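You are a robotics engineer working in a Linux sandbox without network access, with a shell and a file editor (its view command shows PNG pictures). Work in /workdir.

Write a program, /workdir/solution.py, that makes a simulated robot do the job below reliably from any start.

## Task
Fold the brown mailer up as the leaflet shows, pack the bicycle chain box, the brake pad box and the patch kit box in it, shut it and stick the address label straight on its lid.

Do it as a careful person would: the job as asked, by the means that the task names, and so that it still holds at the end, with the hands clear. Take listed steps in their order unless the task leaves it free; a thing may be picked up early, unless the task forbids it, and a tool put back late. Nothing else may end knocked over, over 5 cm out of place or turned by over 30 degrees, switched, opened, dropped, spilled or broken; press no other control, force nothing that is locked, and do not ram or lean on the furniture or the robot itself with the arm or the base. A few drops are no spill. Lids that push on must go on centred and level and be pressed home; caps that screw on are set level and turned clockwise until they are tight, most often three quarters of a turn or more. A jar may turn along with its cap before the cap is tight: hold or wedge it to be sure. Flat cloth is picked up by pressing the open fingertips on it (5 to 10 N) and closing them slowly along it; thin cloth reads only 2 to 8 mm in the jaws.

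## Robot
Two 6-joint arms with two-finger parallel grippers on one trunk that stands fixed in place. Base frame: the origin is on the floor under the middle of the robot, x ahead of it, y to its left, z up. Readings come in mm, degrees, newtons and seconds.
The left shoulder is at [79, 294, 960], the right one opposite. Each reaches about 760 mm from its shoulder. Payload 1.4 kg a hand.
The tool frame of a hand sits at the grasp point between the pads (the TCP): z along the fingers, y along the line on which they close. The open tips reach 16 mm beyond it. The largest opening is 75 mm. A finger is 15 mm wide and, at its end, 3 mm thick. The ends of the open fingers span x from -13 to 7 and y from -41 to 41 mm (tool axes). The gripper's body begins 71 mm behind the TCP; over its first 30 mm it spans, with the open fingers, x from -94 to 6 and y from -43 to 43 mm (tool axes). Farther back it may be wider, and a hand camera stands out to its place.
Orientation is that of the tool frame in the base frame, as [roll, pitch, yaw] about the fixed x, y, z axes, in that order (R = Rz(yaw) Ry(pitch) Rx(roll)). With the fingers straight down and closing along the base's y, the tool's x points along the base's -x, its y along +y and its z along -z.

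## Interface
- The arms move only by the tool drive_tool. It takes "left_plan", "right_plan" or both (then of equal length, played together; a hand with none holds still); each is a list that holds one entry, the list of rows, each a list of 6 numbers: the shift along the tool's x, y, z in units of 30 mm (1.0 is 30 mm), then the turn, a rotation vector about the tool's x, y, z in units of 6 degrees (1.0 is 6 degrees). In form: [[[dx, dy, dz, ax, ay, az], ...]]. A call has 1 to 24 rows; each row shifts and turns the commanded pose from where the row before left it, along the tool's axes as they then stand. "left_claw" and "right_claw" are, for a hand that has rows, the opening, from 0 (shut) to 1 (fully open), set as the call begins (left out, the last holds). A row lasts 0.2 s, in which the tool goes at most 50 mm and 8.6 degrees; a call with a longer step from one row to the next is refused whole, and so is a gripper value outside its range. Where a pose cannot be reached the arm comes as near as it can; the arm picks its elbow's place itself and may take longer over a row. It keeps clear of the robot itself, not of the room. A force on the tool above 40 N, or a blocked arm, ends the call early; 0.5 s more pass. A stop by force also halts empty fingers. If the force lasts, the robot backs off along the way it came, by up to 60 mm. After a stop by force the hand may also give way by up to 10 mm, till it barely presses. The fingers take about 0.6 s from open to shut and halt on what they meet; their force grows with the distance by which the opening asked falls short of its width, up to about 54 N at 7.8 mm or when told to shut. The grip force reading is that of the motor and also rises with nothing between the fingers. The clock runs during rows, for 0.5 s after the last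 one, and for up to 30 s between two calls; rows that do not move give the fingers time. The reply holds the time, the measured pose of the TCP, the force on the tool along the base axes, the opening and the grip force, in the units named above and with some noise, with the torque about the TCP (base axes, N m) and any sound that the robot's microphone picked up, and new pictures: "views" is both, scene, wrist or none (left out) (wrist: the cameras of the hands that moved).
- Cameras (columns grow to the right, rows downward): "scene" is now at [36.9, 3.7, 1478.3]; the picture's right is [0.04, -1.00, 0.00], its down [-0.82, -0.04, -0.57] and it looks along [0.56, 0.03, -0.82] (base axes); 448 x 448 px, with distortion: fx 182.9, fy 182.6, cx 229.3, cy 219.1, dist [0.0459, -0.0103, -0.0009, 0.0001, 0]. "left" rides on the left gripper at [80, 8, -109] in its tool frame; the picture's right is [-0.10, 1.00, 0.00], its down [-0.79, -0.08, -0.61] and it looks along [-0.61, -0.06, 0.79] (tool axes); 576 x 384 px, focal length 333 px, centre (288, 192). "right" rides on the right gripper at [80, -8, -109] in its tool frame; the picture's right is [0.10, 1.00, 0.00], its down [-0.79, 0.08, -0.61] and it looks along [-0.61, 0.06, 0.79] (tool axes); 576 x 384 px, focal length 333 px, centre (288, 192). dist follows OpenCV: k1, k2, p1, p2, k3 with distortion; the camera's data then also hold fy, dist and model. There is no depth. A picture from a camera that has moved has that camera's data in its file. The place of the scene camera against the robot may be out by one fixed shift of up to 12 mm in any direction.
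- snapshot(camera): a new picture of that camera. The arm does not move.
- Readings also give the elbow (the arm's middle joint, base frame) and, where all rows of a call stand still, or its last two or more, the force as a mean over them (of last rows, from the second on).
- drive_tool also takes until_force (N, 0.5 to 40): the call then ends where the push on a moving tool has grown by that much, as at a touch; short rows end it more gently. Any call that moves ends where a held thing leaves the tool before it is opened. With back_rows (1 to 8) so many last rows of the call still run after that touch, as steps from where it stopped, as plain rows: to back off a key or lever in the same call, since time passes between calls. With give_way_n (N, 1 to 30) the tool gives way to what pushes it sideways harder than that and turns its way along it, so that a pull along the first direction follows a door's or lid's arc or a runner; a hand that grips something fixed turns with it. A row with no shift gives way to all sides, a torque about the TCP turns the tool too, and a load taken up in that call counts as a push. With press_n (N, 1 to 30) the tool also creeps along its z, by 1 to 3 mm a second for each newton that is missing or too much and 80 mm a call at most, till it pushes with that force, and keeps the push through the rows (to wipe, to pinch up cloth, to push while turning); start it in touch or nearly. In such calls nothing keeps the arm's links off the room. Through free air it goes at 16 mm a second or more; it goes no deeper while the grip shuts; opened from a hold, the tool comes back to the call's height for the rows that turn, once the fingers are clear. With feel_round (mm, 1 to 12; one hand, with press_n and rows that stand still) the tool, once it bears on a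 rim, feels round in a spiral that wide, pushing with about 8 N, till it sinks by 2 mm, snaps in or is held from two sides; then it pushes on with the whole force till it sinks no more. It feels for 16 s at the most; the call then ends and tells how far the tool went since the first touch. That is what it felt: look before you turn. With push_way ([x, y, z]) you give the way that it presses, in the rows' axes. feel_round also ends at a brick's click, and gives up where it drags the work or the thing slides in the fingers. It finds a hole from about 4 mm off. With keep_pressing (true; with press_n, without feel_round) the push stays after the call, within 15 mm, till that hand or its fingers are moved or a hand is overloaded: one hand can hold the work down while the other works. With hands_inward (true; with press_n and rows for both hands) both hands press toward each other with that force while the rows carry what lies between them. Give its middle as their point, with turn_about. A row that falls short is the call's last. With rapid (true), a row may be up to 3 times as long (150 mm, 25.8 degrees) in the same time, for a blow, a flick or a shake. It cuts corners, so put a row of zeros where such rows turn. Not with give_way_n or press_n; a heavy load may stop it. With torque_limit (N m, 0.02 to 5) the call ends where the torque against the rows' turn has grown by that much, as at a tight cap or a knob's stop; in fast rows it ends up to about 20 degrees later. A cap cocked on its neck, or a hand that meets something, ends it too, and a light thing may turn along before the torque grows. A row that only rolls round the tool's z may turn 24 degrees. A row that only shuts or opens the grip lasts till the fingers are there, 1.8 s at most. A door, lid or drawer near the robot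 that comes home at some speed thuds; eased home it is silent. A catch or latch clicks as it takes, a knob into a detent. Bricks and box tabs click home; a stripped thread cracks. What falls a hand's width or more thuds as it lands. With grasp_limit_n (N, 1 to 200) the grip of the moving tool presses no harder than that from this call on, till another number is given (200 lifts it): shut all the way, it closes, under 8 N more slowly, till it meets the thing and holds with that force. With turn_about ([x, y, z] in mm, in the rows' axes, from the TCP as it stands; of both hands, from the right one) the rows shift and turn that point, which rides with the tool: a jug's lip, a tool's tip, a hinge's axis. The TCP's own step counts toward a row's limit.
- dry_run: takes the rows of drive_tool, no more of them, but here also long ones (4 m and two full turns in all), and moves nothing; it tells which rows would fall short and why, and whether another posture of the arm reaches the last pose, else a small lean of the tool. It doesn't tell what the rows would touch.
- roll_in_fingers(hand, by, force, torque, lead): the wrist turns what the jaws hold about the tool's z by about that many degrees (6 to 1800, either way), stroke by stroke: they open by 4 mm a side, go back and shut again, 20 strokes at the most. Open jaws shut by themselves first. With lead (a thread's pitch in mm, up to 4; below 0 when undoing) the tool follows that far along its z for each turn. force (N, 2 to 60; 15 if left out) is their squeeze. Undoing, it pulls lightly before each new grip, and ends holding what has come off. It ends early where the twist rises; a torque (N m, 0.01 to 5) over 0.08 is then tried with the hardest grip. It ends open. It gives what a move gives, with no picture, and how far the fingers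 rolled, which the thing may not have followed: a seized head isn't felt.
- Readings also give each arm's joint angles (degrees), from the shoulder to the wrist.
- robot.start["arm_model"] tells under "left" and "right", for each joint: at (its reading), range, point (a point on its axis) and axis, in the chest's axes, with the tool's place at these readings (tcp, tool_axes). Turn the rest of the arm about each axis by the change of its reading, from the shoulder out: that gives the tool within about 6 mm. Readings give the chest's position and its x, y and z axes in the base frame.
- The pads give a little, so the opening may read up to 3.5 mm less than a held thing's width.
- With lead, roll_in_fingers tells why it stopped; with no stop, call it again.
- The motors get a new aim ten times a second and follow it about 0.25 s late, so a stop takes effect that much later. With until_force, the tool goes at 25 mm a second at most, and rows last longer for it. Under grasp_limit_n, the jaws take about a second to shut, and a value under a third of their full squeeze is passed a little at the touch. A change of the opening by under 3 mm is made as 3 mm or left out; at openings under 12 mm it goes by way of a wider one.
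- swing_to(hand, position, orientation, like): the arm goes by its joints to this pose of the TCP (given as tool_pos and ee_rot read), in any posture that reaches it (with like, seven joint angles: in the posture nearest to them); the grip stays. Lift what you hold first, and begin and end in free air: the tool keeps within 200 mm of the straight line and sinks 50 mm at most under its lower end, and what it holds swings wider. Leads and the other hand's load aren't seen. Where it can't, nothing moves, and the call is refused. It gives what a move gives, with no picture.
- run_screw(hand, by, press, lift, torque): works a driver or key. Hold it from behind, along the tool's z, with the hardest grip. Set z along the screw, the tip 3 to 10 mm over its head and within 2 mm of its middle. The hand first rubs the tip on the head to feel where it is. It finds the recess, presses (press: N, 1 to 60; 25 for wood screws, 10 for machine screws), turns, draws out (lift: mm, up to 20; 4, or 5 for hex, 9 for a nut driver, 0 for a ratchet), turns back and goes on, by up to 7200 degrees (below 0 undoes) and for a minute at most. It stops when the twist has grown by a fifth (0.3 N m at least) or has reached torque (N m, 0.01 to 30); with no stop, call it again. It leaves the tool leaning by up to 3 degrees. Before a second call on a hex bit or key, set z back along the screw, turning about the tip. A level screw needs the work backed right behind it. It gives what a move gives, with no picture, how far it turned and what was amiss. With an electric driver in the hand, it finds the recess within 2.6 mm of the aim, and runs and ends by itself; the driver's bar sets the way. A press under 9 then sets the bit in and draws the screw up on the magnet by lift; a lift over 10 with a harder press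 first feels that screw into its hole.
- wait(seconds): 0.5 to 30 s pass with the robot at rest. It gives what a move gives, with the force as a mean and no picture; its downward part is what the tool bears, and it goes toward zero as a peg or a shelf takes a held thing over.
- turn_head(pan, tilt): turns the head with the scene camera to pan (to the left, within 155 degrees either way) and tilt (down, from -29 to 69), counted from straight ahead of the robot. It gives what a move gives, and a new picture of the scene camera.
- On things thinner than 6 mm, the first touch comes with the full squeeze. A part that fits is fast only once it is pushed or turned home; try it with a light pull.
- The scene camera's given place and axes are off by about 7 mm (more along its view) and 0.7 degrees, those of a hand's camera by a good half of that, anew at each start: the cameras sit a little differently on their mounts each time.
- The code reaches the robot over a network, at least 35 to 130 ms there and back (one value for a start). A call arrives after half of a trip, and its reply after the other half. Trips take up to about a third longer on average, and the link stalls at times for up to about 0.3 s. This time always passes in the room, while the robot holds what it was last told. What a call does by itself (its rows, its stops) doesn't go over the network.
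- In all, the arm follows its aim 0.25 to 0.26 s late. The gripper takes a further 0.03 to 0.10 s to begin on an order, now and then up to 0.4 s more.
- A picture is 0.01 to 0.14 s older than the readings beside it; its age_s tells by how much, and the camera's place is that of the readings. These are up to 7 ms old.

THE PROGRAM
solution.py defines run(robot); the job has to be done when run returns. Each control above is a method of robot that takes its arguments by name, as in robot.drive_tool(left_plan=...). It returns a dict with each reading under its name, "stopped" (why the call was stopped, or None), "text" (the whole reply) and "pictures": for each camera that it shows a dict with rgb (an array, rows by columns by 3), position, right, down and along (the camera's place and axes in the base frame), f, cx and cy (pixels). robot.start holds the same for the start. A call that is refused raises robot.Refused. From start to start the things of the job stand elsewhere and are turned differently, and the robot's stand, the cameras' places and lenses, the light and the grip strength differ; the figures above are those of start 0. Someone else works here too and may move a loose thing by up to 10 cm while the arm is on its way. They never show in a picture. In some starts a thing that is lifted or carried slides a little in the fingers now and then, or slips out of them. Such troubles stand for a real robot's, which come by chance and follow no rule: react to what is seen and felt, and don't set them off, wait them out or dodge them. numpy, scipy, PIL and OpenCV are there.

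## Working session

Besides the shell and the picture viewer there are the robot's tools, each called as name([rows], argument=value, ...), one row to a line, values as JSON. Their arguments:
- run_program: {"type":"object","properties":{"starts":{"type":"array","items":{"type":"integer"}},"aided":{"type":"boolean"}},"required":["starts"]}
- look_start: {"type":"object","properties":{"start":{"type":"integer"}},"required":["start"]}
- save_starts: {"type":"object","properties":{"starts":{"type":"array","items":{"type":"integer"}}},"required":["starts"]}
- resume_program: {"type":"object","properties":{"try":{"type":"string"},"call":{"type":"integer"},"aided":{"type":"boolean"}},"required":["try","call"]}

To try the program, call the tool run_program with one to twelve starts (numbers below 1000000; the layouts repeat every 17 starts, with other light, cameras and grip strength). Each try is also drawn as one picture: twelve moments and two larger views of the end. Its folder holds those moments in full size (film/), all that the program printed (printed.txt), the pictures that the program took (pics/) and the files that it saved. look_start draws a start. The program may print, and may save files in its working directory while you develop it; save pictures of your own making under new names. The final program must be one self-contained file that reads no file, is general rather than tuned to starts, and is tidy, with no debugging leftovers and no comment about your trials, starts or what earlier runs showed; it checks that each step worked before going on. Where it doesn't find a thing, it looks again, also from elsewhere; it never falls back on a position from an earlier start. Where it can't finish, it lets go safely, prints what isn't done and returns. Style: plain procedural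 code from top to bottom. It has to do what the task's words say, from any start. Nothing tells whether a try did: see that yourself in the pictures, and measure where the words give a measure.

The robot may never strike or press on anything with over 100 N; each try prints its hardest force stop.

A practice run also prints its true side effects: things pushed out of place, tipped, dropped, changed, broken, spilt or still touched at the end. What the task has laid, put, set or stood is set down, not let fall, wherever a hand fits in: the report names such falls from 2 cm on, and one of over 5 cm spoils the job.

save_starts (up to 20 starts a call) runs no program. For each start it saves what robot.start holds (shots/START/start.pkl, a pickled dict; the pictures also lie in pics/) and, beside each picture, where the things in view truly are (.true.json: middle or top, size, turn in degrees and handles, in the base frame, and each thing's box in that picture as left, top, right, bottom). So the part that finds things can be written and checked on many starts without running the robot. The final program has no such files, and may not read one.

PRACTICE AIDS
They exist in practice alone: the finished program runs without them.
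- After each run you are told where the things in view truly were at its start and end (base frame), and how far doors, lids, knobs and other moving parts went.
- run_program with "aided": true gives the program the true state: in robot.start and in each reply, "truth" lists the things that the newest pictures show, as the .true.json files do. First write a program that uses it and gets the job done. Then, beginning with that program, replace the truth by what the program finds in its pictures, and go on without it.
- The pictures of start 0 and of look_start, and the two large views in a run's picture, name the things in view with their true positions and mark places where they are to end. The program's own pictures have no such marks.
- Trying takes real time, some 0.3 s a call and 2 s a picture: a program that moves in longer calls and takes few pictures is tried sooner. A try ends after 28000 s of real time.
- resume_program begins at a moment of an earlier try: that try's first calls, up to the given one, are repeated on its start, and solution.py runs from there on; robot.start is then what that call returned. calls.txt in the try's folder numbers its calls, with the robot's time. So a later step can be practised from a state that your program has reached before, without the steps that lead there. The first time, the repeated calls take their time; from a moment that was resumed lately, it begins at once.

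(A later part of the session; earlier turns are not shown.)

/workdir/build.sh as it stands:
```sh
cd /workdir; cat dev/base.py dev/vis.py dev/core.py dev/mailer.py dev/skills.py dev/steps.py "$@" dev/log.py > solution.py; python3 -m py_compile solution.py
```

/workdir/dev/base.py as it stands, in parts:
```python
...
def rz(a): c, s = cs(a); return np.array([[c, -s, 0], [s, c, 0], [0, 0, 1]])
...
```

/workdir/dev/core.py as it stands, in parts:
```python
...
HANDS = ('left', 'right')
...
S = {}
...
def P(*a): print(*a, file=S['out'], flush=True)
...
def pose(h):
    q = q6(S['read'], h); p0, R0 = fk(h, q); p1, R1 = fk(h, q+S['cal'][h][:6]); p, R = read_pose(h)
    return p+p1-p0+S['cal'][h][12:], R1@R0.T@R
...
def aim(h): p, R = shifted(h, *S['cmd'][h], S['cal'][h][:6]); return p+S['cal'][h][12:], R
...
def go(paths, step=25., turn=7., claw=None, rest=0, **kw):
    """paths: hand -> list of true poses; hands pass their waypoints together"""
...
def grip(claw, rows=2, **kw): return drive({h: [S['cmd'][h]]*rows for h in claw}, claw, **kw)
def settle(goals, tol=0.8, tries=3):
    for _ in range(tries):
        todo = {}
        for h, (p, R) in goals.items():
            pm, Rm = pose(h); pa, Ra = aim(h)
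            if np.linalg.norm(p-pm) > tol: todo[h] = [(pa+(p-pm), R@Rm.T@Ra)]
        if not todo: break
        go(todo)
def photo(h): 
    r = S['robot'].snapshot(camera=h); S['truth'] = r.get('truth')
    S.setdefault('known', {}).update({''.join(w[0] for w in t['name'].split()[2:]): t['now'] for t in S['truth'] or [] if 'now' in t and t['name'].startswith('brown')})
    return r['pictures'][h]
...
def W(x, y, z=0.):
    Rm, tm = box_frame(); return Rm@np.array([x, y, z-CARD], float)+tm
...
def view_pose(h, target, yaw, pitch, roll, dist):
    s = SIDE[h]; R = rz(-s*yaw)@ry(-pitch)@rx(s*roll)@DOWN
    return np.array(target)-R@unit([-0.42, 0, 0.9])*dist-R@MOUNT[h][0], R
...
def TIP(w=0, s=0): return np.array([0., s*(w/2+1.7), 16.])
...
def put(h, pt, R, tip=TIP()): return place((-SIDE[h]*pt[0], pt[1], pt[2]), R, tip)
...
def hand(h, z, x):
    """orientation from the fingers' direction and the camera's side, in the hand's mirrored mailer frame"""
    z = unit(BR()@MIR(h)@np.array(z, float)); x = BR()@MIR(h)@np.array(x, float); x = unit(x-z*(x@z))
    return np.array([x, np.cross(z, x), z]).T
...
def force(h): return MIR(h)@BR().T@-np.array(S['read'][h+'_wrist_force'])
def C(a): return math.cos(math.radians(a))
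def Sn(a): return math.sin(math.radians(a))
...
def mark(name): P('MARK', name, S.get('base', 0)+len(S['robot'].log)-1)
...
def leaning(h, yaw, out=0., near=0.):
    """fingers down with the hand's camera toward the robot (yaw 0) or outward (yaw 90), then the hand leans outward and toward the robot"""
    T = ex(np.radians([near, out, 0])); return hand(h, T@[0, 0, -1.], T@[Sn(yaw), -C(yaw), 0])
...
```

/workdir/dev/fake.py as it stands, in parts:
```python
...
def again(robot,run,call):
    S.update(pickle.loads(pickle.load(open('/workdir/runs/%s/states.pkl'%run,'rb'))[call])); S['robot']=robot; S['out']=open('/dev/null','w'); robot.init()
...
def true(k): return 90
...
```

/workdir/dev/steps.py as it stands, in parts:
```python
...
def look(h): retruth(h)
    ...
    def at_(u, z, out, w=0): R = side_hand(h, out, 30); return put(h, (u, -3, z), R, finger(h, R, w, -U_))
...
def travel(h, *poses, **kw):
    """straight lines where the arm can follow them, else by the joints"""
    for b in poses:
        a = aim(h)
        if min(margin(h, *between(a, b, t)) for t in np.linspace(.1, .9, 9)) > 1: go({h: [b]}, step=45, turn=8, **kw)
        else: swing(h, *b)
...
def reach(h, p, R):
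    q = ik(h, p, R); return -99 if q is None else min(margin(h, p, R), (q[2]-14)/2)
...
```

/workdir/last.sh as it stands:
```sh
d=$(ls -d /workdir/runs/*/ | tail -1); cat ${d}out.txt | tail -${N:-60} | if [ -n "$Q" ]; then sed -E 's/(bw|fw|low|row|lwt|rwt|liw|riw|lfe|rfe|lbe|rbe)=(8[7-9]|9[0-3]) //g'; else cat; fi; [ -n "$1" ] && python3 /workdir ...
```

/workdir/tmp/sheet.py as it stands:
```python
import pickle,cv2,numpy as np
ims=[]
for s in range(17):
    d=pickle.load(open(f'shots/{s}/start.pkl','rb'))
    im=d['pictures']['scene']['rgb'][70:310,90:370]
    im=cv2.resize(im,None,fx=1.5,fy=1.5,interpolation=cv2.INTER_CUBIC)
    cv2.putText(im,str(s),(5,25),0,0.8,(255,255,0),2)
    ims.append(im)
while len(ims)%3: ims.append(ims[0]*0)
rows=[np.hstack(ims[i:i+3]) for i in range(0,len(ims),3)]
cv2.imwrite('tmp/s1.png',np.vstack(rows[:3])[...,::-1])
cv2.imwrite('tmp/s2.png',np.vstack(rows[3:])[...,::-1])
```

View /workdir/tmp/a.png

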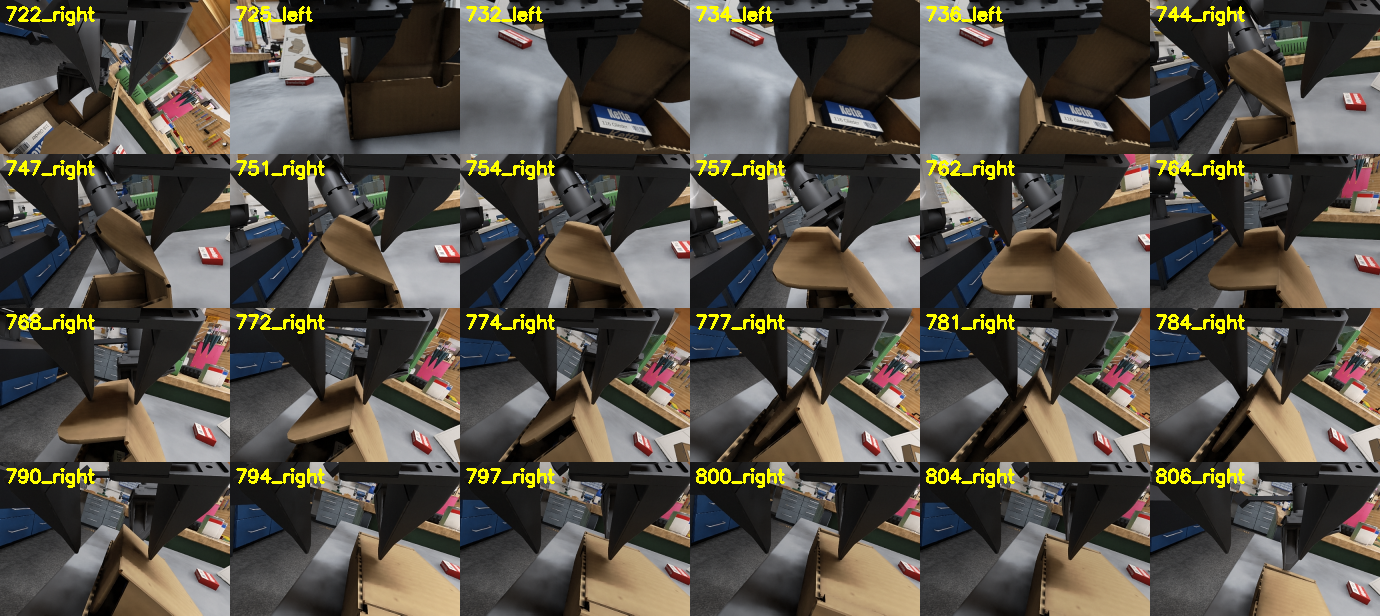

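View /workdir/runs/068_start12/film.png

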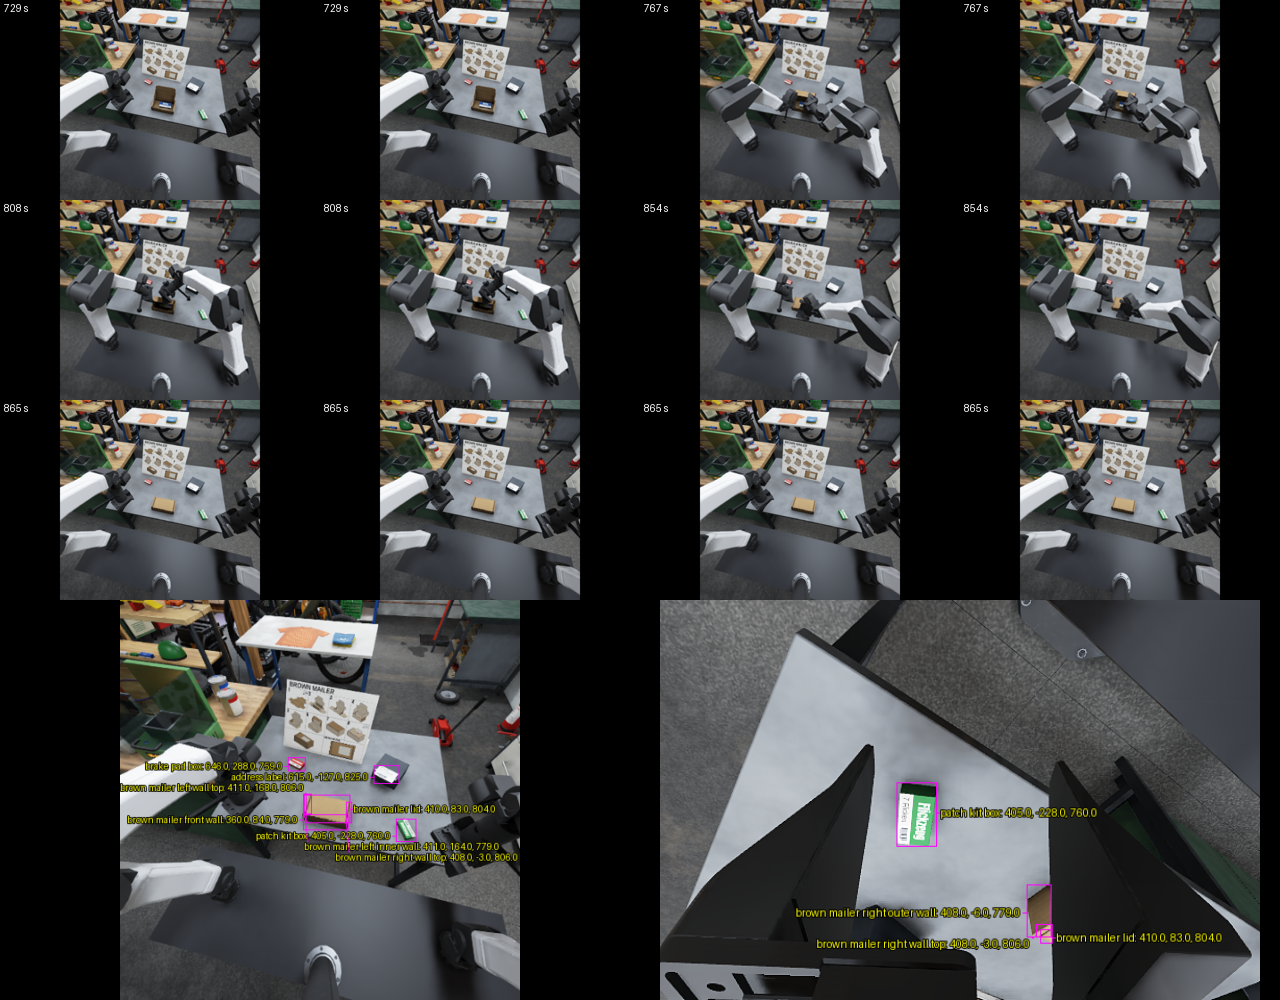

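```bash
cd /workdir && cat dev/vis.py dev/plan.py dev/fake.py dev/sheet.py; python3 - <<'E'
import json,glob
for s in range(17):
    for f in glob.glob(f'/workdir/shots/{s}/pics/*scene*.true.json'):
        T=json.load(open(f))
        T=T if isinstance(T,list) else T.get('things',T)
        print(s,[(t['name'][:12],t.get('centre'),t.get('yaw'),t.get('size')) for t in T if 'label' in t['name'] or 'feeder' in t['name']])
E
```

```text
from scipy.ndimage import map_coordinates
HALF = [(0,-93.5),(5,-94.8),(8.7,-98.5),(10,-103.6),(85,-103.6),(85,-101.6),(104,-100.6),(129.5,-85.6),(129.5,-56),(127,-52.5),(129.5,-50.4),(143.3,-50.4),(143.3,-46.4),(203,-43.7),
        (203,-9),(205.5,-8),(205.5,8),(203,9),(203,43.9),(143.3,46.6),(143.3,50.6),(129.5,50.6),(127,52.5),(129.5,56),(129.5,85.8),(104,100.8),(85,101.8),(80,104),(80,106.5),(90.5,109.7),(101.8,117),(113.3,131.6),
        (122.8,147),(122.8,175.8),(77,191.3),(77,198.3),(72.5,198.3),(72.5,225),(70,235),(63,243.3),(50,247.2),(0,247.2)]
OUTLINE = np.array(HALF + [(-x, y) for x, y in HALF[-2:0:-1]], float)*1.004
def samples(poly, step=5., trim=2., least=9.):
    P, N = [], []
    for a, b in zip(poly, np.roll(poly, -1, 0)):
        l = np.linalg.norm(b-a)
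        if l < least: continue
        t = (b-a)/l
        for s in np.linspace(trim, l-trim, max(2, int(l/step))):
            P.append(a+s*t); N.append([t[1], -t[0]])
    return np.array(P), np.array(N)
def cam_of(pic): return np.array([pic['right'], pic['down'], pic['along']]).T, np.array(pic['position'], float)
def project(pic, R, c, W):
    C = (W-c)@R; z = np.maximum(C[:, 2:], 1.); x = C[:, :2]/z
    if 'dist' in pic:
        k1, k2, p1, p2, k3 = pic['dist']; r2 = np.minimum((x*x).sum(1), 4); u, v = x.T; g = 1+r2*(k1+r2*(k2+r2*k3))
        x = np.c_[u*g+2*p1*u*v+p2*(r2+2*u*u), v*g+p1*(r2+2*v*v)+2*p2*u*v]
    return x*[pic['f'], pic.get('fy', pic['f'])]+[pic['cx']-.5, pic['cy']-.5]
def at(img, uv): return map_coordinates(img, [uv[..., 1], uv[..., 0]], order=1, mode='nearest')
def brownness(pic):
    a = cv2.GaussianBlur(pic['rgb'].astype(np.float32), (0, 0), 0.6)
    return (a[..., 0]-a[..., 2])/(a.sum(2)+30)
def free_mask(pic):
    dark = (cv2.GaussianBlur(pic['rgb'].max(2), (0, 0), 1) < 75).astype(np.uint8)
    dark = cv2.morphologyEx(dark, cv2.MORPH_OPEN, np.ones((5, 5)))
    return cv2.erode(1-dark, np.ones((9, 9)), borderValue=0).astype(np.float32)
def fit_flat(pic, R, c, Rm, tm):
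    """camera pose from the flat outline"""
    B = brownness(pic); ok = free_mask(pic)
    lift = lambda Q: np.c_[Q, np.zeros(len(Q))]@Rm.T+tm
    P, N = samples(OUTLINE); drop = 1.6*(((((c-tm)@Rm)[:2]-P)*N).sum(1) > 0)[:, None]*Rm[:, 2]
    W = lift(P)-drop; W2 = lift(P+N)-drop
    lo, hi = np.percentile(B[ok > 0], [20, 85]); M = np.clip((B-(lo+hi)/2)/(hi-lo)*4, -1, 1)*ok
    Wi, Wo = lift(P-4*N), lift(P+4*N)
    Ms = cv2.GaussianBlur(M, (0, 0), 2); best = None
    for roll in (-6, -3, 0, 3, 6):
        R1 = R@rz(roll); ui, uo = project(pic, R1, c, Wi), project(pic, R1, c, Wo)
        g = np.arange(-48, 49, 3.); D = np.stack(np.meshgrid(g, g), -1).reshape(-1, 1, 2)
        f = lambda u: map_coordinates(Ms, [u[..., 1], u[..., 0]], order=0, cval=0)
        sc = (f(ui+D)-f(uo+D)).sum(1); k = sc.argmax()
        if best is None or sc[k] > best[0]: best = sc[k], R1@Rot.from_rotvec([D[k, 0, 1]/pic['f'], -D[k, 0, 0]/pic['f'], 0]).as_matrix()
    R = best[1]
    for rng in (16, 10, 6, 4, 3):
        u = project(pic, R, c, W); t = project(pic, R, c, lift(P+N[:, ::-1]*[-1, 1])-drop)-u; n = np.c_[t[:, 1], -t[:, 0]]; n /= np.linalg.norm(n, axis=1)[:, None]+1e-9
        n *= np.sign((n*(project(pic, R, c, W2)-u)).sum(1))[:, None]
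        s = np.arange(-rng-2, rng+2.1, 0.5); uv = u[:, None]+n[:, None]*s[None, :, None]
        v = at(B, uv); good = at(ok, uv) > .99
        d = (v[:, :-6]-v[:, 6:])*(good[:, :-6] & good[:, 6:]); ss = s[3:-3]; k = np.clip(d.argmax(1), 2, len(ss)-3); i = np.arange(len(k))
        w = np.stack([np.maximum(d[i, k+j]-.6*d[i, k], 0) for j in range(-2, 3)], 1); off = ss[k]+(w@np.arange(-1, 1.1, .5))/(w.sum(1)+1e-9)
        m = (d[i, k] > .35*(hi-lo)) & good[i, k] & good[i, k+6]
        if m.sum() < 20: return None
        tgt = u+n*off[:, None]
        res = lambda x: ((project(pic, R@Rot.from_rotvec(x[:3]).as_matrix(), c+x[3:], W[m])-tgt[m])*n[m]).sum(1)
        sol = least_squares(lambda x: np.r_[res(x), x[:3]*5, x[3:]/60], np.zeros(6), loss='cauchy', f_scale=rng/5, x_scale=[.003]*3+[1]*3)
        R = R@Rot.from_rotvec(sol.x[:3]).as_matrix(); c = c+sol.x[3:]; e = res(sol.x)
    J = sol.jac; cov = np.linalg.inv(J.T@J)*1.0
    return R, c, e, P[m], N[m], tgt[m], n[m], cov
MOUNT = {'left': (np.array([80, 8, -110.]), Rot.from_matrix([[-0.0978, -0.7869, -0.6092], [0.9952, -0.0771, -0.0601], [0.0004, -0.6122, 0.7907]]).as_matrix()),
         'right': (np.array([80, -8, -110.]), Rot.from_matrix([[0.0971, -0.7869, -0.6094], [0.9953, 0.0771, 0.0591], [0.0005, -0.6123, 0.7907]]).as_matrix())}
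def tip_points(width): return np.array([[7.3, s*(width/2+2.2), 10.] for s in (-1, 1)])
def find_tips(pic, h, width):
    g = pic['rgb'].astype(np.float32).mean(2); out = []
    guess = project(pic, MOUNT[h][1], MOUNT[h][0], tip_points(width))
    for s, (u0, v0) in zip((-1, 1), guess):
        u0, v0 = int(u0), int(v0); w = cv2.resize(g[v0-30:v0+50, u0-45:u0+45], None, fx=4, fy=4, interpolation=cv2.INTER_LINEAR)
        bg, fg = np.median(w[:60]), np.percentile(w[240:], 10)
        if bg < fg+60: return None
        dark = cv2.morphologyEx((w < (bg+fg)/2).astype(np.uint8), cv2.MORPH_OPEN, np.ones((9, 9)))
        n, lab = cv2.connectedComponents(dark); k = np.bincount(lab[-1][lab[-1] > 0], minlength=2).argmax()
        m = lab == k; top = np.nonzero(m.sum(1) >= 10)[0]
        if k == 0 or top[0] < 20 or top[0] > 230: return None
        row = np.nonzero(m[top[0]+12])[0]
        if not 20 < len(row) < 55: return None
        u = row[0]-.5 if s < 0 else row[-1]+.5
        out.append([u0-45+(u+.5)/4-.5, v0-30+(top[0]+12)/4-.5])
    return np.array(out)
import sys
for f in ('base','vis','core','mailer'): exec(open(f'/workdir/dev/{f}.py').read())
S['box']=np.array([430.,0,-90]); S['cal']={h:np.zeros(15) for h in HANDS}; S['out']=sys.stdout
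def _finger():
    out=[]
    for z in np.r_[np.arange(16,-42,-3.),-42,-52,-62]:
        x0=np.interp(-z,[-16,0,20,33,42],[-6,-19,-47,-70,-95]); t=np.interp(-z,[-16,42,62],[3,22,25])
        for x in np.linspace(x0,7,max(3,int((7-x0)/5))): out+=[(x,0,z),(x,t,z)]
        for y in np.linspace(0,t,4)[1:-1]: out+=[(x0,y,z),(7,y,z)]
    return np.array(out)
FING=_finger()
BODY=np.array([(x,y,z) for x in np.linspace(-95,8,11) for y in np.linspace(-43,43,9) for z in (-62,-76,-90) if z==-62 or abs(y)==43 or x in(-95,8)])
def hand_pts(h,p,R,w):
    """points, radii, labels in the world"""
    L=[FING*[1,s,1]+[0,s*w/2,0] for s in(-1,1)]+[BODY,np.array([(-44,0,z) for z in range(-100,-200,-15)]),np.array([(86,8*SIDE[h],-118)])]
    pts=[p+a@R.T for a in L]; rad=[0,0,0,29,17]; lab=['f-','f+','body','cyl','cam']
    q=ik(h,p,R)
    if q is not None:
        _,_,J,A=fk(h,q,True); d=unit(np.cross(J[4]-J[3],A[3])); d=d*np.sign(d@(J[3]-J[2])) if 0 else -A[4]*(1 if h=='left' else -1)*-1
        d=A[4]*np.sign(A[4]@np.cross(J[4]-J[3],A[3]))
        t=np.linspace(0,1,8)[:,None]
        pts+=[J[4]+d*np.array([[45],[60],[78]]),J[3]+(J[4]-J[3])*t[:4],J[2]+(J[3]-J[2])*t,J[1]+(J[2]-J[1])*t]; rad+=[36,38,38,45]; lab+=['m5','m4','fore','upper']
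    return np.vstack(pts),np.repeat(rad,[len(a) for a in pts]).astype(float),np.repeat(lab,[len(a) for a in pts])
def poly_dist(P,poly):
    poly=np.array(poly,float); a=poly; b=np.roll(poly,-1,0); e=b-a; d=P[:,None,:2]-a
    t=np.clip((d*e).sum(2)/((e*e).sum(1)+1e-9),0,1); dist=np.linalg.norm(d-t[...,None]*e,axis=2).min(1)
    ins=((((a[:,1]>P[:,None,1])!=(b[:,1]>P[:,None,1]))&(P[:,None,0]<a[:,0]+e[:,0]*d[...,1]/(e[:,1]+1e-12))).sum(1)%2)==1
    return np.hypot(np.where(ins,0,dist),P[:,2])
def clear(h,pR,w,ang,tip=12,show=3,skip=()):
    """smallest distances from the hand (without the last `tip` mm of the fingers) to table and panels"""
    pts,rad,lab=hand_pts(h,*pR,w); loc=(pts-pR[0])@pR[1]; m=loc[:,2]<=16-tip
    Rm,tm=box_frame(); Q=((pts-tm)@Rm+[0,0,CARD])[m]; rad,lab=rad[m],lab[m]; out=[]
    d=Q[:,2]-rad; out.append((d.min(),'table',lab[d.argmin()]))
    for n,(R,t) in frames(ang).items():
        if n in skip: continue
        d=poly_dist((Q-t)@R,PANELS[n][3])-1.5-rad; out.append((d.min(),n,lab[d.argmin()]))
    out.sort(); return out if show is None else ' '.join('%s/%s %.0f'%(b,c,a) for a,b,c in out[:show])
from scipy.spatial.distance import cdist
def gap2(A,wa,B,wb):
    a,ra,la=hand_pts('left',*A,wa); b,rb,lb=hand_pts('right',*B,wb); big=lambda l: 13*np.isin(l,['m5','m4','fore','upper']); D=cdist(a,b)-(ra+big(la))[:,None]-(rb+big(lb)); i,j=np.unravel_index(D.argmin(),D.shape)
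    return round(D[i,j]),la[i]+'/'+lb[j]
import itertools
BOXES=[np.array([425.,20,-90]),np.array([425.,70,-90])]
def reach(h,p,R):
    """joint margin, and mm left before the arm is straight"""
    q=ik(h,p,R)
    return -99 if q is None else min(margin(h,p,R),(q[2]-14)/2)
def on(panel,ang,pt,side=0):
    """mailer coordinates of a flat point of a panel; side +1 = inner (upper) face"""
    R,t=frames(ang)[panel]; return R@np.array([pt[0],pt[1],side*1.5])+t
def search(h,items,w=0,tip=None,yaws=range(-75,151,15),pitches=range(-30,61,10),rolls=range(-45,61,15),others=(),n=5,cap=12,trim=12,skip=()):
    """items: (point in mirrored coords, angles); others: functions giving (pose,width) of the other hand"""
    tip=TIP() if tip is None else tip; out=[]
    for o in itertools.product(yaws,pitches,rolls):
        m=99
        for b in BOXES:
            S['box']=b; R=HR(h,*o); m=min([m]+[reach(h,*put(h,pt,R,tip)) for pt,a in items])
        if m<4: continue
        c=99;g=99; S['box']=BOXES[0]; R=HR(h,*o)
        for pt,a in items:
            r=clear(h,put(h,pt,R,tip),w,a,trim,None,skip)[0]
            if r[0]<c: c,cw=r[0],r[1]+'/'+r[2]
            if c<-1: break
        if c<-1: continue
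        for b in BOXES:
            S['box']=b; R=HR(h,*o)
            for f in others:
                for pt,a in items[::max(1,len(items)-1)]:
                    A=(put(h,pt,R,tip),w); B=f(); g=min(g,gap2(*A,*B)[0] if h=='left' else gap2(*B,*A)[0])
        out.append((min(c,cap)+min(m,15)/5+min(g-10,30)/4*(1 if g>10 else 4),o,round(m),round(c,1),cw,g))
    out.sort(reverse=True); S['box']=BOXES[0]
    for r in out[:n]: print('  ',r[1:])
exec(open('/workdir/dev/skills.py').read())
def score(h,pt,o,a,w=0,tip=None,other=None,trim=12,skip=(),boxes=None,tipf=None):
    """(clearance, what, reach, gap)"""
    boxes=boxes or BOXES; m=99; g=99
    for b in boxes:
        S['box']=b; R=leaning(h,*o); t=tipf(R) if tipf else TIP() if tip is None else tip; pR=put(h,pt,R,t); m=min(m,reach(h,*pR))
        if m<0: return -99,'',m,0
    a2={(k if k in PANELS else k):v for k,v in a.items()}
    c=clear(h,pR,w,a2,trim,None,skip)[0]
    if other and c[0]>-1:
        for b in boxes:
            S['box']=b; R=leaning(h,*o); A=(put(h,pt,R,t),w); B=other(); g=min(g,gap2(*A,*B)[0] if h=='left' else gap2(*B,*A)[0])
    return round(c[0],1),c[1]+'/'+c[2],round(m),g
def best(h,items,yaws=range(-75,151,15),outs=range(-20,61,10),nears=range(-30,61,10),n=4,cap=8,**k):
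    out=[]
    for o in itertools.product(yaws,outs,nears):
        if np.hypot(*o[1:])>66: continue
        rs=[]
        for pt,a in items:
            r=score(h,pt,o,a,**k); rs.append(r)
            if r[0]<-.5: break
        c=min(rs); m=min(r[2] for r in rs); g=min(r[3] for r in rs)
        if c[0]>-.5 and m>=3: out.append((min(c[0],cap)+min(m,15)/5+min(g-10,30)/6*(1 if g>10 else 6)-np.hypot(*o[1:])/100,o,c[:2],m,g))
    out.sort(reverse=True)
    for r in out[:n]: print('  ',r[1:])
    return out
"""kinematic stand-in: python3 dev/fake.py dev/eN.py"""
import sys, traceback
exec(open('/workdir/dev/plan.py').read()); _reach=reach; exec(open('/workdir/dev/steps.py').read())
class Refused(Exception): pass
class Fake:
    Refused=Refused
    def __init__(s): s.log=[0]; s.start={}; s.seen={}
    def init(s):
        s.p={h:S['cmd'][h] for h in HANDS}; s.w={h:S['read'][h+'_width'] for h in HANDS}
    def warn(s,kind,v,txt):
        st_=[f.name for f in traceback.extract_stack()[2:] if f.name not in('main','go','drive','drive_tool','warn','check','swing_to','<listcomp>','<lambda>')]
        k=(kind,'>'.join(st_))
        if k not in s.seen or v<s.seen[k][0]: s.seen[k]=(v,txt)
    def check(s,h):
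        m=margin(h,*s.p[h])
        if m<2: s.warn('reach '+h,m,'%s q=%s'%(M(s.p[h][0]),ik(h,*s.p[h])))
        g=gap2(s.p['left'],s.w['left'],s.p['right'],s.w['right'])
        if g[0]<8: s.warn('gap',g[0],g[1])
        pts,rad,lab=hand_pts(h,*s.p[h],s.w[h]); z=pts[:,2]-rad-TABLE; z[np.isin(lab,['f-','f+'])]=99
        if z.min()<3: s.warn('table '+h,z.min(),lab[z.argmin()])
    def reply(s):
        r=dict(time=0,stopped=None,text='',pictures={h:None for h in('left','right','scene')},truth=[])
        for h in HANDS:
            q=ik(h,*s.p[h]); q=np.zeros(6) if q is None else q
            r.update({h+'_tool_pos':s.p[h][0].tolist(),h+'_ee_rot':eul(s.p[h][1]),h+'_width':s.w[h],h+'_wrist_force':[0,0,0],h+'_gripper_force':0,h+'_joint angles':np.insert(q,2,0).tolist()})
        s.log.append(0); return r
    def drive_tool(s,**k):
        n=max(len(k[h+'_plan'][0]) for h in HANDS if h+'_plan' in k)
        for i in range(n):
            for h in HANDS:
                if h+'_plan' in k:
                    if h+'_claw' in k: s.w[h]=k[h+'_claw']*75
                    r=np.array(k[h+'_plan'][0][i]); p,R=s.p[h]
                    if np.linalg.norm(r[:3])*30>50 or np.linalg.norm(r[3:])*6>8.6: s.warn('row',0,str(r))
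                    s.p[h]=(p+R@r[:3]*30,R@ex(np.radians(r[3:]*6)))
                    if i%2==0 or i==n-1: s.check(h)
        return s.reply()
    def swing_to(s,hand,position,orientation,**k):
        s.warn('swing',0,str(M(np.array(position)))); s.p[hand]=(np.array(position),mat(orientation)); s.check(hand); return s.reply()
    def wait(s,**k): return s.reply()
    def snapshot(s,**k): return {'truth':[],'pictures':{k['camera']:None}}
def again(robot,run,call):
    S.update(pickle.loads(pickle.load(open('/workdir/runs/%s/states.pkl'%run,'rb'))[call])); S['robot']=robot; S['out']=open('/dev/null','w'); robot.init()
def look(h): pass
def true(k): return 90
exec(open(sys.argv[1]).read())
F=Fake()
try: main(F)
except Exception: print(traceback.format_exc()[-600:])
for k,v in F.seen.items(): print(*k,round(v[0],1),v[1])
print('calls',len(F.log))
import sys,cv2,numpy as np,glob,os
def sheet(fs,out,cols=3,scale=0.75,flip=True):
    ims=[]
    for f in fs:
        im=cv2.imread(f)
        if 'scene' in f: im=cv2.resize(im[100:300,80:380],(576,384),interpolation=cv2.INTER_CUBIC)
        elif flip: im=im[::-1,::-1]
        im=cv2.resize(im,None,fx=scale,fy=scale,interpolation=cv2.INTER_AREA if scale<1 else cv2.INTER_CUBIC).copy()
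        cv2.putText(im,os.path.basename(f)[:-4],(5,20),0,0.6,(0,255,255),2); ims.append(im)
    while len(ims)%cols: ims.append(ims[0]*0)
    cv2.imwrite(out,np.vstack([np.hstack(ims[i:i+cols]) for i in range(0,len(ims),cols)]))
if __name__=='__main__':
    d=sys.argv[1]; fs=[f for f in sorted(glob.glob(d+'/pics/*.png')) if '/000_' not in f]
    if len(sys.argv)>2: fs=list(eval('np.array(fs)['+sys.argv[2]+']'))
    sheet(fs,'/workdir/tmp/a.png',int(sys.argv[3]) if len(sys.argv)>3 else 3,float(sys.argv[4]) if len(sys.argv)>4 else 0.75); print(len(fs))
0 [('address labe', [525.0, -269.0, 826.0], -106.0, [85.0, 60.0, 0.0])]
1 [('address labe', [419.0, -367.0, 826.0], -91.0, [85.0, 60.0, 0.0])]
2 [('address labe', [599.0, -314.0, 826.0], -80.0, [85.0, 60.0, 0.0])]
3 [('address labe', [669.0, -158.0, 826.0], -82.0, [85.0, 60.0, 0.0])]
4 [('address labe', [579.0, -228.0, 826.0], -112.0, [85.0, 60.0, 0.0])]
5 [('address labe', [558.0, -169.0, 826.0], -76.0, [85.0, 60.0, 0.0])]
6 [('address labe', [648.0, -226.0, 826.0], -87.0, [85.0, 60.0, 0.0])]
7 [('address labe', [441.0, -313.0, 826.0], -92.0, [85.0, 60.0, 0.0]), ('label feeder', [494.0, -315.0, 787.0], -92.0, [120.0, 118.0, 75.0])]
8 [('address labe', [553.0, -142.0, 826.0], -93.0, [85.0, 60.0, 0.0]), ('label feeder', [606.0, -145.0, 787.0], -93.0, [120.0, 118.0, 75.0])]
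9 [('address labe', [536.0, -156.0, 826.0], -124.0, [85.0, 60.0, 0.0])]
10 [('address labe', [525.0, -355.0, 826.0], -92.0, [85.0, 60.0, 0.0])]
11 [('address labe', [600.0, -177.0, 826.0], -57.0, [85.0, 60.0, 0.0])]
12 [('address labe', [615.0, -127.0, 826.0], -114.0, [85.0, 60.0, 0.0])]
13 [('address labe', [532.0, -206.0, 826.0], -56.0, [85.0, 60.0, 0.0])]
14 [('address labe', [509.0, -216.0, 826.0], -91.0, [85.0, 60.0, 0.0])]
15 [('address labe', [590.0, -299.0, 826.0], -68.0, [85.0, 60.0, 0.0])]
16 [('address labe', [537.0, -157.0, 826.0], -111.0, [85.0, 60.0, 0.0]), ('label feeder', [586.0, -176.0, 787.0], -111.0, [120.0, 118.0, 75.0])]
```

```bash
cd /workdir && cat > tmp/l1.py <<'E'
exec(open('/workdir/dev/plan.py').read()); exec(open('/workdir/dev/steps.py').read())
L=[(525,-269,-106),(419,-367,-91),(599,-314,-80),(669,-158,-82),(579,-228,-112),(558,-169,-76),(648,-226,-87),(441,-313,-92),(553,-142,-93),(536,-156,-124),(525,-355,-92),(600,-177,-57),(615,-127,-114),(532,-206,-56),(509,-216,-91),(590,-299,-68),(537,-157,-111)]
def lp(b,z,beta,sg,alpha=0,back=0,x=0):
    Rl=rz(b[2]); d=Rl@rz(alpha)@np.array([0,C(beta),-Sn(beta)]); xx=Rl@rz(alpha)@np.array([sg,0,0.])
    R=np.array([xx,np.cross(d,xx),d]).T
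    return np.array([b[0],b[1],z])+Rl@[x,-30+12,0]-R@TIP()-back*d,R
for i,b in enumerate(L):
    print(i,b,[[ (round(min(reach('right',*lp(b,826,be,sg)),reach('right',*lp(b,826,be,sg,0,45))))) for be in (0,10,20,30,40,50)] for sg in (1,-1)])
for h in HANDS:
  for b in ((418,68,-90),(450,0,-90),(480,-20,-90),(450,68,-80),(418,68,-70)):
    print(h,b,[[ (round(min(reach(h,*lp(b,810,be,sg)),reach(h,*lp(b,810,be,sg,0,35))))) for be in (0,10,20,30,40,50)] for sg in (1,-1)])
E
python3 tmp/l1.py; ls runs/*/pics | head -0; ls start0/pics
```

```text
0 (525, -269, -106) [[-28, -3, 24, 33, 41, 51], [-44, -21, 9, 14, 11, 10]]
1 (419, -367, -91) [[-86, -76, -41, -5, 6, 18], [-69, -47, -7, 4, 13, 24]]
2 (599, -314, -80) [[-25, -6, 18, 22, 21, 20], [-18, 2, 26, 40, 43, 44]]
3 (669, -158, -82) [[-3, 15, 33, 34, 36, 32], [-5, 12, 27, 27, 27, 27]]
4 (579, -228, -112) [[-7, 19, 39, 45, 46, 41], [-22, 2, 10, 4, 0, -2]]
5 (558, -169, -76) [[-29, -9, 16, 32, 33, 34], [-30, -10, 15, 31, 32, 32]]
6 (648, -226, -87) [[-10, 8, 30, 34, 35, 36], [-12, 6, 27, 28, 28, 28]]
7 (441, -313, -92) [[-74, -58, -20, 1, 11, 23], [-74, -58, -20, 1, 11, 23]]
8 (553, -142, -93) [[-16, 7, 32, 45, 50, 46], [-29, -7, 17, 13, 11, 10]]
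9 (536, -156, -124) [[7, 12, 21, 30, 37, 33], [-12, -11, -27, -32, -33, -32]]
10 (525, -355, -92) [[-45, -24, 5, 19, 28, 29], [-40, -19, 9, 23, 32, 39]]
11 (600, -177, -57) [[-20, 0, 18, 14, 12, 10], [-9, 12, 36, 47, 45, 40]]
12 (615, -127, -114) [[14, 24, 30, 33, 29, 22], [-3, 11, -2, -9, -14, -16]]
13 (532, -206, -56) [[-38, -15, 14, 11, 8, 7], [-22, 3, 30, 39, 47, 50]]
14 (509, -216, -91) [[-38, -15, 14, 24, 33, 44], [-49, -28, 2, 16, 21, 21]]
15 (590, -299, -68) [[-25, -4, 17, 12, 10, 8], [-12, 10, 35, 49, 48, 43]]
16 (537, -157, -111) [[-5, 24, 30, 38, 45, 41], [-23, 8, -1, -8, -12, -13]]
left (418, 68, -90) [[-45, -17, 3, -4, -7, -8], [-24, 8, 31, 39, 45, 52]]
left (450, 0, -90) [[-25, 4, 0, -7, -11, -12], [-7, 23, 30, 38, 46, 43]]
left (480, -20, -90) [[-17, 9, 2, -5, -9, -11], [0, 27, 32, 40, 41, 37]]
left (450, 68, -80) [[-31, 1, -7, -15, -17, -18], [-11, 19, 26, 35, 44, 47]]
left (418, 68, -70) [[-25, -36, -43, -43, -41, -38], [-5, 9, 19, 29, 39, 44]]
right (418, 68, -90) [[4, 18, 25, 34, 38, 34], [-14, 4, -11, -19, -22, -23]]
right (450, 0, -90) [[-7, 23, 30, 38, 46, 43], [-25, 4, 0, -7, -11, -12]]
right (480, -20, -90) [[-8, 20, 35, 42, 47, 43], [-25, 0, 6, -1, -5, -7]]
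right (450, 68, -80) [[-2, 24, 37, 43, 42, 38], [-18, 6, 7, 1, -3, -5]]
right (418, 68, -70) [[-13, 10, 35, 49, 49, 45], [-27, -6, 14, 9, 5, 4]]
000_left.json
000_left.png
000_right.json
000_right.png
000_scene.json
000_scene.png
```

```bash
cd /workdir && python3 - <<'E'
import cv2,numpy as np,json,glob
ims=[]
for s in (1,7,8,16,9,13):
    im=cv2.imread(glob.glob(f'shots/{s}/pics/*scene.png')[0])
    ims.append(cv2.resize(im[110:300,110:380],None,fx=1.8,fy=1.8,interpolation=cv2.INTER_CUBIC))
cv2.imwrite('tmp/a.png',np.vstack([np.hstack(ims[:3]),np.hstack(ims[3:])]))
E
```

```text
(no output)
```

View /workdir/tmp/a.png

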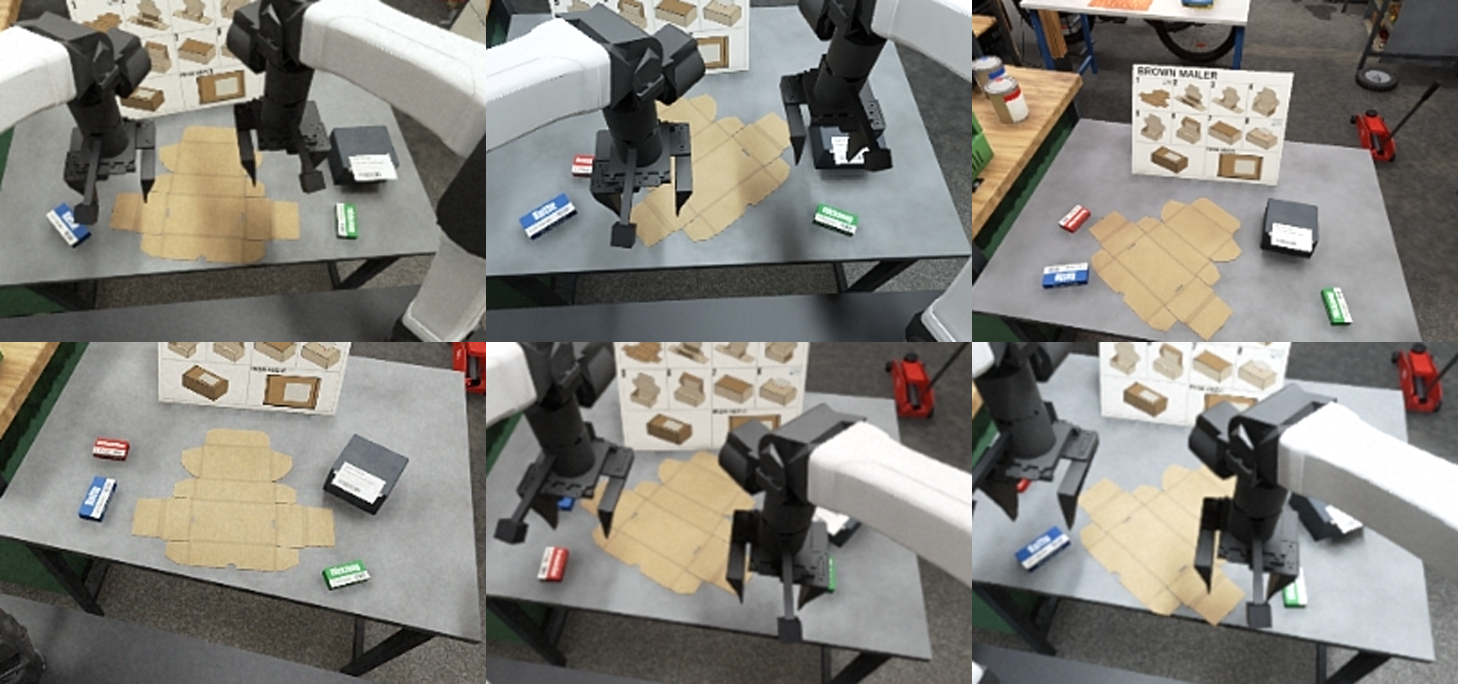

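```bash
cd /workdir && cat >> dev/steps.py <<'E'
def label_pose(b, z, beta, ahead=0., x=0.):
    """jaws above and below the label's near edge"""
    Rl = rz(b[2]); d = Rl@[0, C(beta), -Sn(beta)]; R = np.array([Rl[:, 0], np.cross(d, Rl[:, 0]), d]).T
    return np.array([b[0], b[1], z])+Rl@[x, -17+ahead, 0]-R@TIP(), R
def tl(name='', cam='scene'):
    photo(cam); P(name, [(t['centre'], t['yaw'], t['tilt']) for t in S['truth'] if t['name'] == 'address label'], [t['centre'] for t in S['truth'] if t['name'] == 'brown mailer'])
def take_label(b, beta=30):
    h = 'right'; at_ = lambda ahead, dz=0: label_pose(b, 826+dz, beta, ahead)
    travel(h, at_(-50, 70)); go({h: [at_(-35)]}, claw={h: 34}); settle({h: at_(-35)}); tl('pre', h); e = aim(h)[0]-pose(h)[0]
    go({h: [(at_(0)[0]+e, at_(0)[1])]}, step=10, rest=1); settle({h: at_(0)}); tl('in', h); grip({h: 0}, 6, grasp_limit_n=20); tl('shut %.1f' % S['read'][h+'_width'], h)
    for a, dz in ((-10, 3), (-25, 8), (-45, 20), (-50, 60)): go({h: [at_(a, dz)]}, step=6, rest=1); tl('pull %s' % force(h), h)
E
cat > dev/e42.py <<'E'
def main(robot):
    again(robot,'068_start12',732); look('scene')
    t=[t for t in S['truth'] if t['name']=='address label'][0]; P(t); b=np.array([*t['centre'][:2],t['yaw']])+S['gauge']
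    for o in ((0,15,0,260),(40,25,10,240)):
        travel('right',view_pose('right',(b[0],b[1],826),*o)); grip({'right':75}); photo('right')
    take_label(b); mark('taken')
    c=W(20,0); B=np.array([c[0],c[1],S['box'][2]])
    travel('right',label_pose(B,806+70,30)); mark('above')
    R=hand('left',(-C(28),0.0,-Sn(28)),(0,0,1)); R=leaning('left',90,25,0)
    for o in ((90,30,0),(60,35,20)):
        R=leaning('left',*o); travel('left',put('left',(150,10,100),R)); grip({'left':75}); tl('side','left')
    tl('scene')
E
python3 dev/fake.py dev/e42.py; sh build.sh dev/e42.py
```

```text
reach right travel -99 [195.8 143.8 189.9] q=None
reach right grip -99 [195.8 143.8 189.9] q=None
swing travel>swing 0 [222.3 139.1 167.4]
gap travel 7 body/m5
calls 18
```

resume_program(try="068_start12", call=732, aided=true)

```text
start 12: the program ran to its end; ended at 902 s after 36 calls; force stops 0; side effects: post label is still touched; picture: runs/069_start12/film.png
truly, at the start (base frame, mm): brown mailer middle [404.0, 88.0, 751.0], turned -74.0 degrees; bicycle chain box middle [394.0, 456.0, 760.0], turned -21.0 degrees; brown mailer inside top [408.0, 89.0, 753.0], turned -74.0 degrees; brake pad box middle [646.0, 288.0, 759.0], turned -110.0 degrees; patch kit box middle [405.0, -228.0, 760.0], turned 27.0 degrees; address label middle [615.0, -127.0, 826.0], turned -114.0 degrees; brown mailer left wall top middle [363.0, 229.0, 751.0], turned to -0.0 degrees (shut 90.0, open 0.0); brown mailer left inner wall middle [355.0, 258.0, 751.0], turned to -0.0 degrees (shut 90.0, open 0.0); brown mailer left outer wall middle [372.0, 199.0, 751.0], turned to -0.0 degrees (shut 90.0, open 0.0); brown mailer left front ear middle [302.0, 169.0, 751.0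], turned to -0.0 degrees (shut 90.0, open 0.0); brown mailer right front ear middle [361.0, -35.0, 751.0], turned to -0.0 degrees (shut 90.0, open 0.0); brown mailer left back ear middle [447.0, 211.0, 751.0], turned to 0.0 degrees (shut 90.0, open 0.0); brown mailer front wall middle [331.0, 67.0, 751.0], turned to 0.0 degrees (shut 90.0, open 0.0); brown mailer right outer wall middle [436.0, -24.0, 751.0], turned to -0.0 degrees (shut 90.0, open 0.0); brown mailer right wall top middle [445.0, -53.0, 751.0], turned to -0.0 degrees (shut 90.0, open 0.0); brown mailer right inner wall middle [453.0, -82.0, 751.0], turned to -0.0 degrees (shut 90.0, open 0.0)
truly, at the end (base frame, mm): brake pad box middle [646.0, 288.0, 759.0], turned -110.0 degrees; patch kit box middle [405.0, -228.0, 760.0], turned 27.0 degrees; address label middle [410.0, 14.0, 831.0], turned -122.0 degrees; brown mailer right wall top middle [361.0, 27.0, 806.0], turned to 90.2 degrees (shut 90.0, open 0.0); brown mailer right lid wing middle [365.0, 36.0, 784.0], turned to 92.9 degrees (shut 90.0, open 0.0); brown mailer right inner wall middle [362.0, 31.0, 780.0], turned to 89.1 degrees (shut 90.0, open 0.0); brown mailer right outer wall middle [360.0, 24.0, 779.0], turned to 89.5 degrees (shut 90.0, open 0.0); brown mailer left wall top middle [413.0, 190.0, 806.0], turned to 94.0 degrees (shut 90.0, open 0.0); brown mailer right front ear middle [334.0, 36.0, 778.0], turned to 89.4 degrees (shut 90.0, open 0.0); brown mailer lid middle [387.0, 108.0, 804.0], turned to 91.5 degrees (shut 90.0, open 0.0); brown mailer left outer wall middle [414.0, 193.0, 779.0], turned to 89.5 degrees (shut 90.0, open 0.0); brown mailer left lid wing middle [411.0, 181.0, 785.0], turned to 92.2 degrees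 (shut 90.0, open 0.0); brown mailer left inner wall middle [411.0, 186.0, 779.0], turned to 85.2 degrees (shut 90.0, open 0.0); brown mailer back wall middle [433.0, 94.0, 779.0], turned to 91.1 degrees (shut 90.0, open 0.0); label feeder middle [455.0, -14.0, 787.0], turned -122.0 degrees; brown mailer tuck flap middle [343.0, 122.0, 778.0], turned to 88.0 degrees (shut 90.0, open 0.0)
truly, parts that move: brown mailer left wall top turns from 90 (shut) to 0 (open) degrees: -0 at the start, -0 to 94.1 on the way, 94 at the end; brown mailer left inner wall turns from 90 (shut) to 0 (open) degrees: -0 at the start, -0 to 88.4 on the way, 85.2 at the end; brown mailer left outer wall turns from 90 (shut) to 0 (open) degrees: -0 at the start, -0 to 89.9 on the way, 89.5 at the end; brown mailer left front ear turns from 90 (shut) to 0 (open) degrees: -0 at the start, -0 to 89.5 on the way, 89.4 at the end; brown mailer right front ear turns from 90 (shut) to 0 (open) degrees: -0 at the start, -0 to 89.4 on the way, 89.4 at the end; brown mailer left back ear turns from 90 (shut) to 0 (open) degrees: 0 at the start, 0 to 89.5 on the way, 89.4 at the end; brown mailer front wall turns from 90 (shut) to 0 (open) degrees: 0 at the start, 0 to 89.6 on the way, 89.3 at the end; brown mailer right outer wall turns from 90 (shut) to 0 (open) degrees: -0 at the start, -0 to 89.5 on the way, 89.5 at the end
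```

```bash
cd /workdir && Q=1 N=70 sh last.sh '0:24' 4 0.6
```

```text
box [417.8  80.6 -91.2] l=92 liw=85 llw=92 lwt=94 rlw=93 tf=88 B[410  83 751] -91 t0
{'name': 'address label', 'centre': [615.0, -127.0, 825.0], 'size': [85.0, 60.0, 0.0], 'yaw': -114.0, 'tilt': 0, 'foot_top_z': [825.0, 826.0]}
SHORT ['nd (1 is at the shoulder); short by 24.0 mm and 2.0 degrees)']
pre [([615.0, -127.0, 825.0], -114.0, 0)] [[410.0, 83.0, 751.0]]
in [([615.0, -127.0, 825.0], -114.0, 0)] [[410.0, 83.0, 751.0]]
shut 0.3 [([615.0, -128.0, 830.0], -114.0, 0)] [[410.0, 83.0, 751.0]]
pull [ 0.  -6.1  1.7] [([615.0, -128.0, 830.0], -114.0, 0)] [[410.0, 83.0, 751.0]]
pull [-0.4 -9.8  3.1] [([608.0, -126.0, 831.0], -112.0, 0)] [[410.0, 83.0, 751.0]]
pull [ -1.  -12.    4.9] [([588.0, -121.0, 831.0], -110.0, 0)] [[410.0, 83.0, 751.0]]
pull [ 0.1 -7.3 10.5] [([564.0, -116.0, 831.0], -108.0, 0)] [[410.0, 83.0, 751.0]]
MARK taken 760
MARK above 761
side [([410.0, 14.0, 831.0], -122.0, 0)] []
side [([410.0, 14.0, 831.0], -122.0, 0)] []
scene [([410.0, 14.0, 831.0], -122.0, 0)] []
14
```

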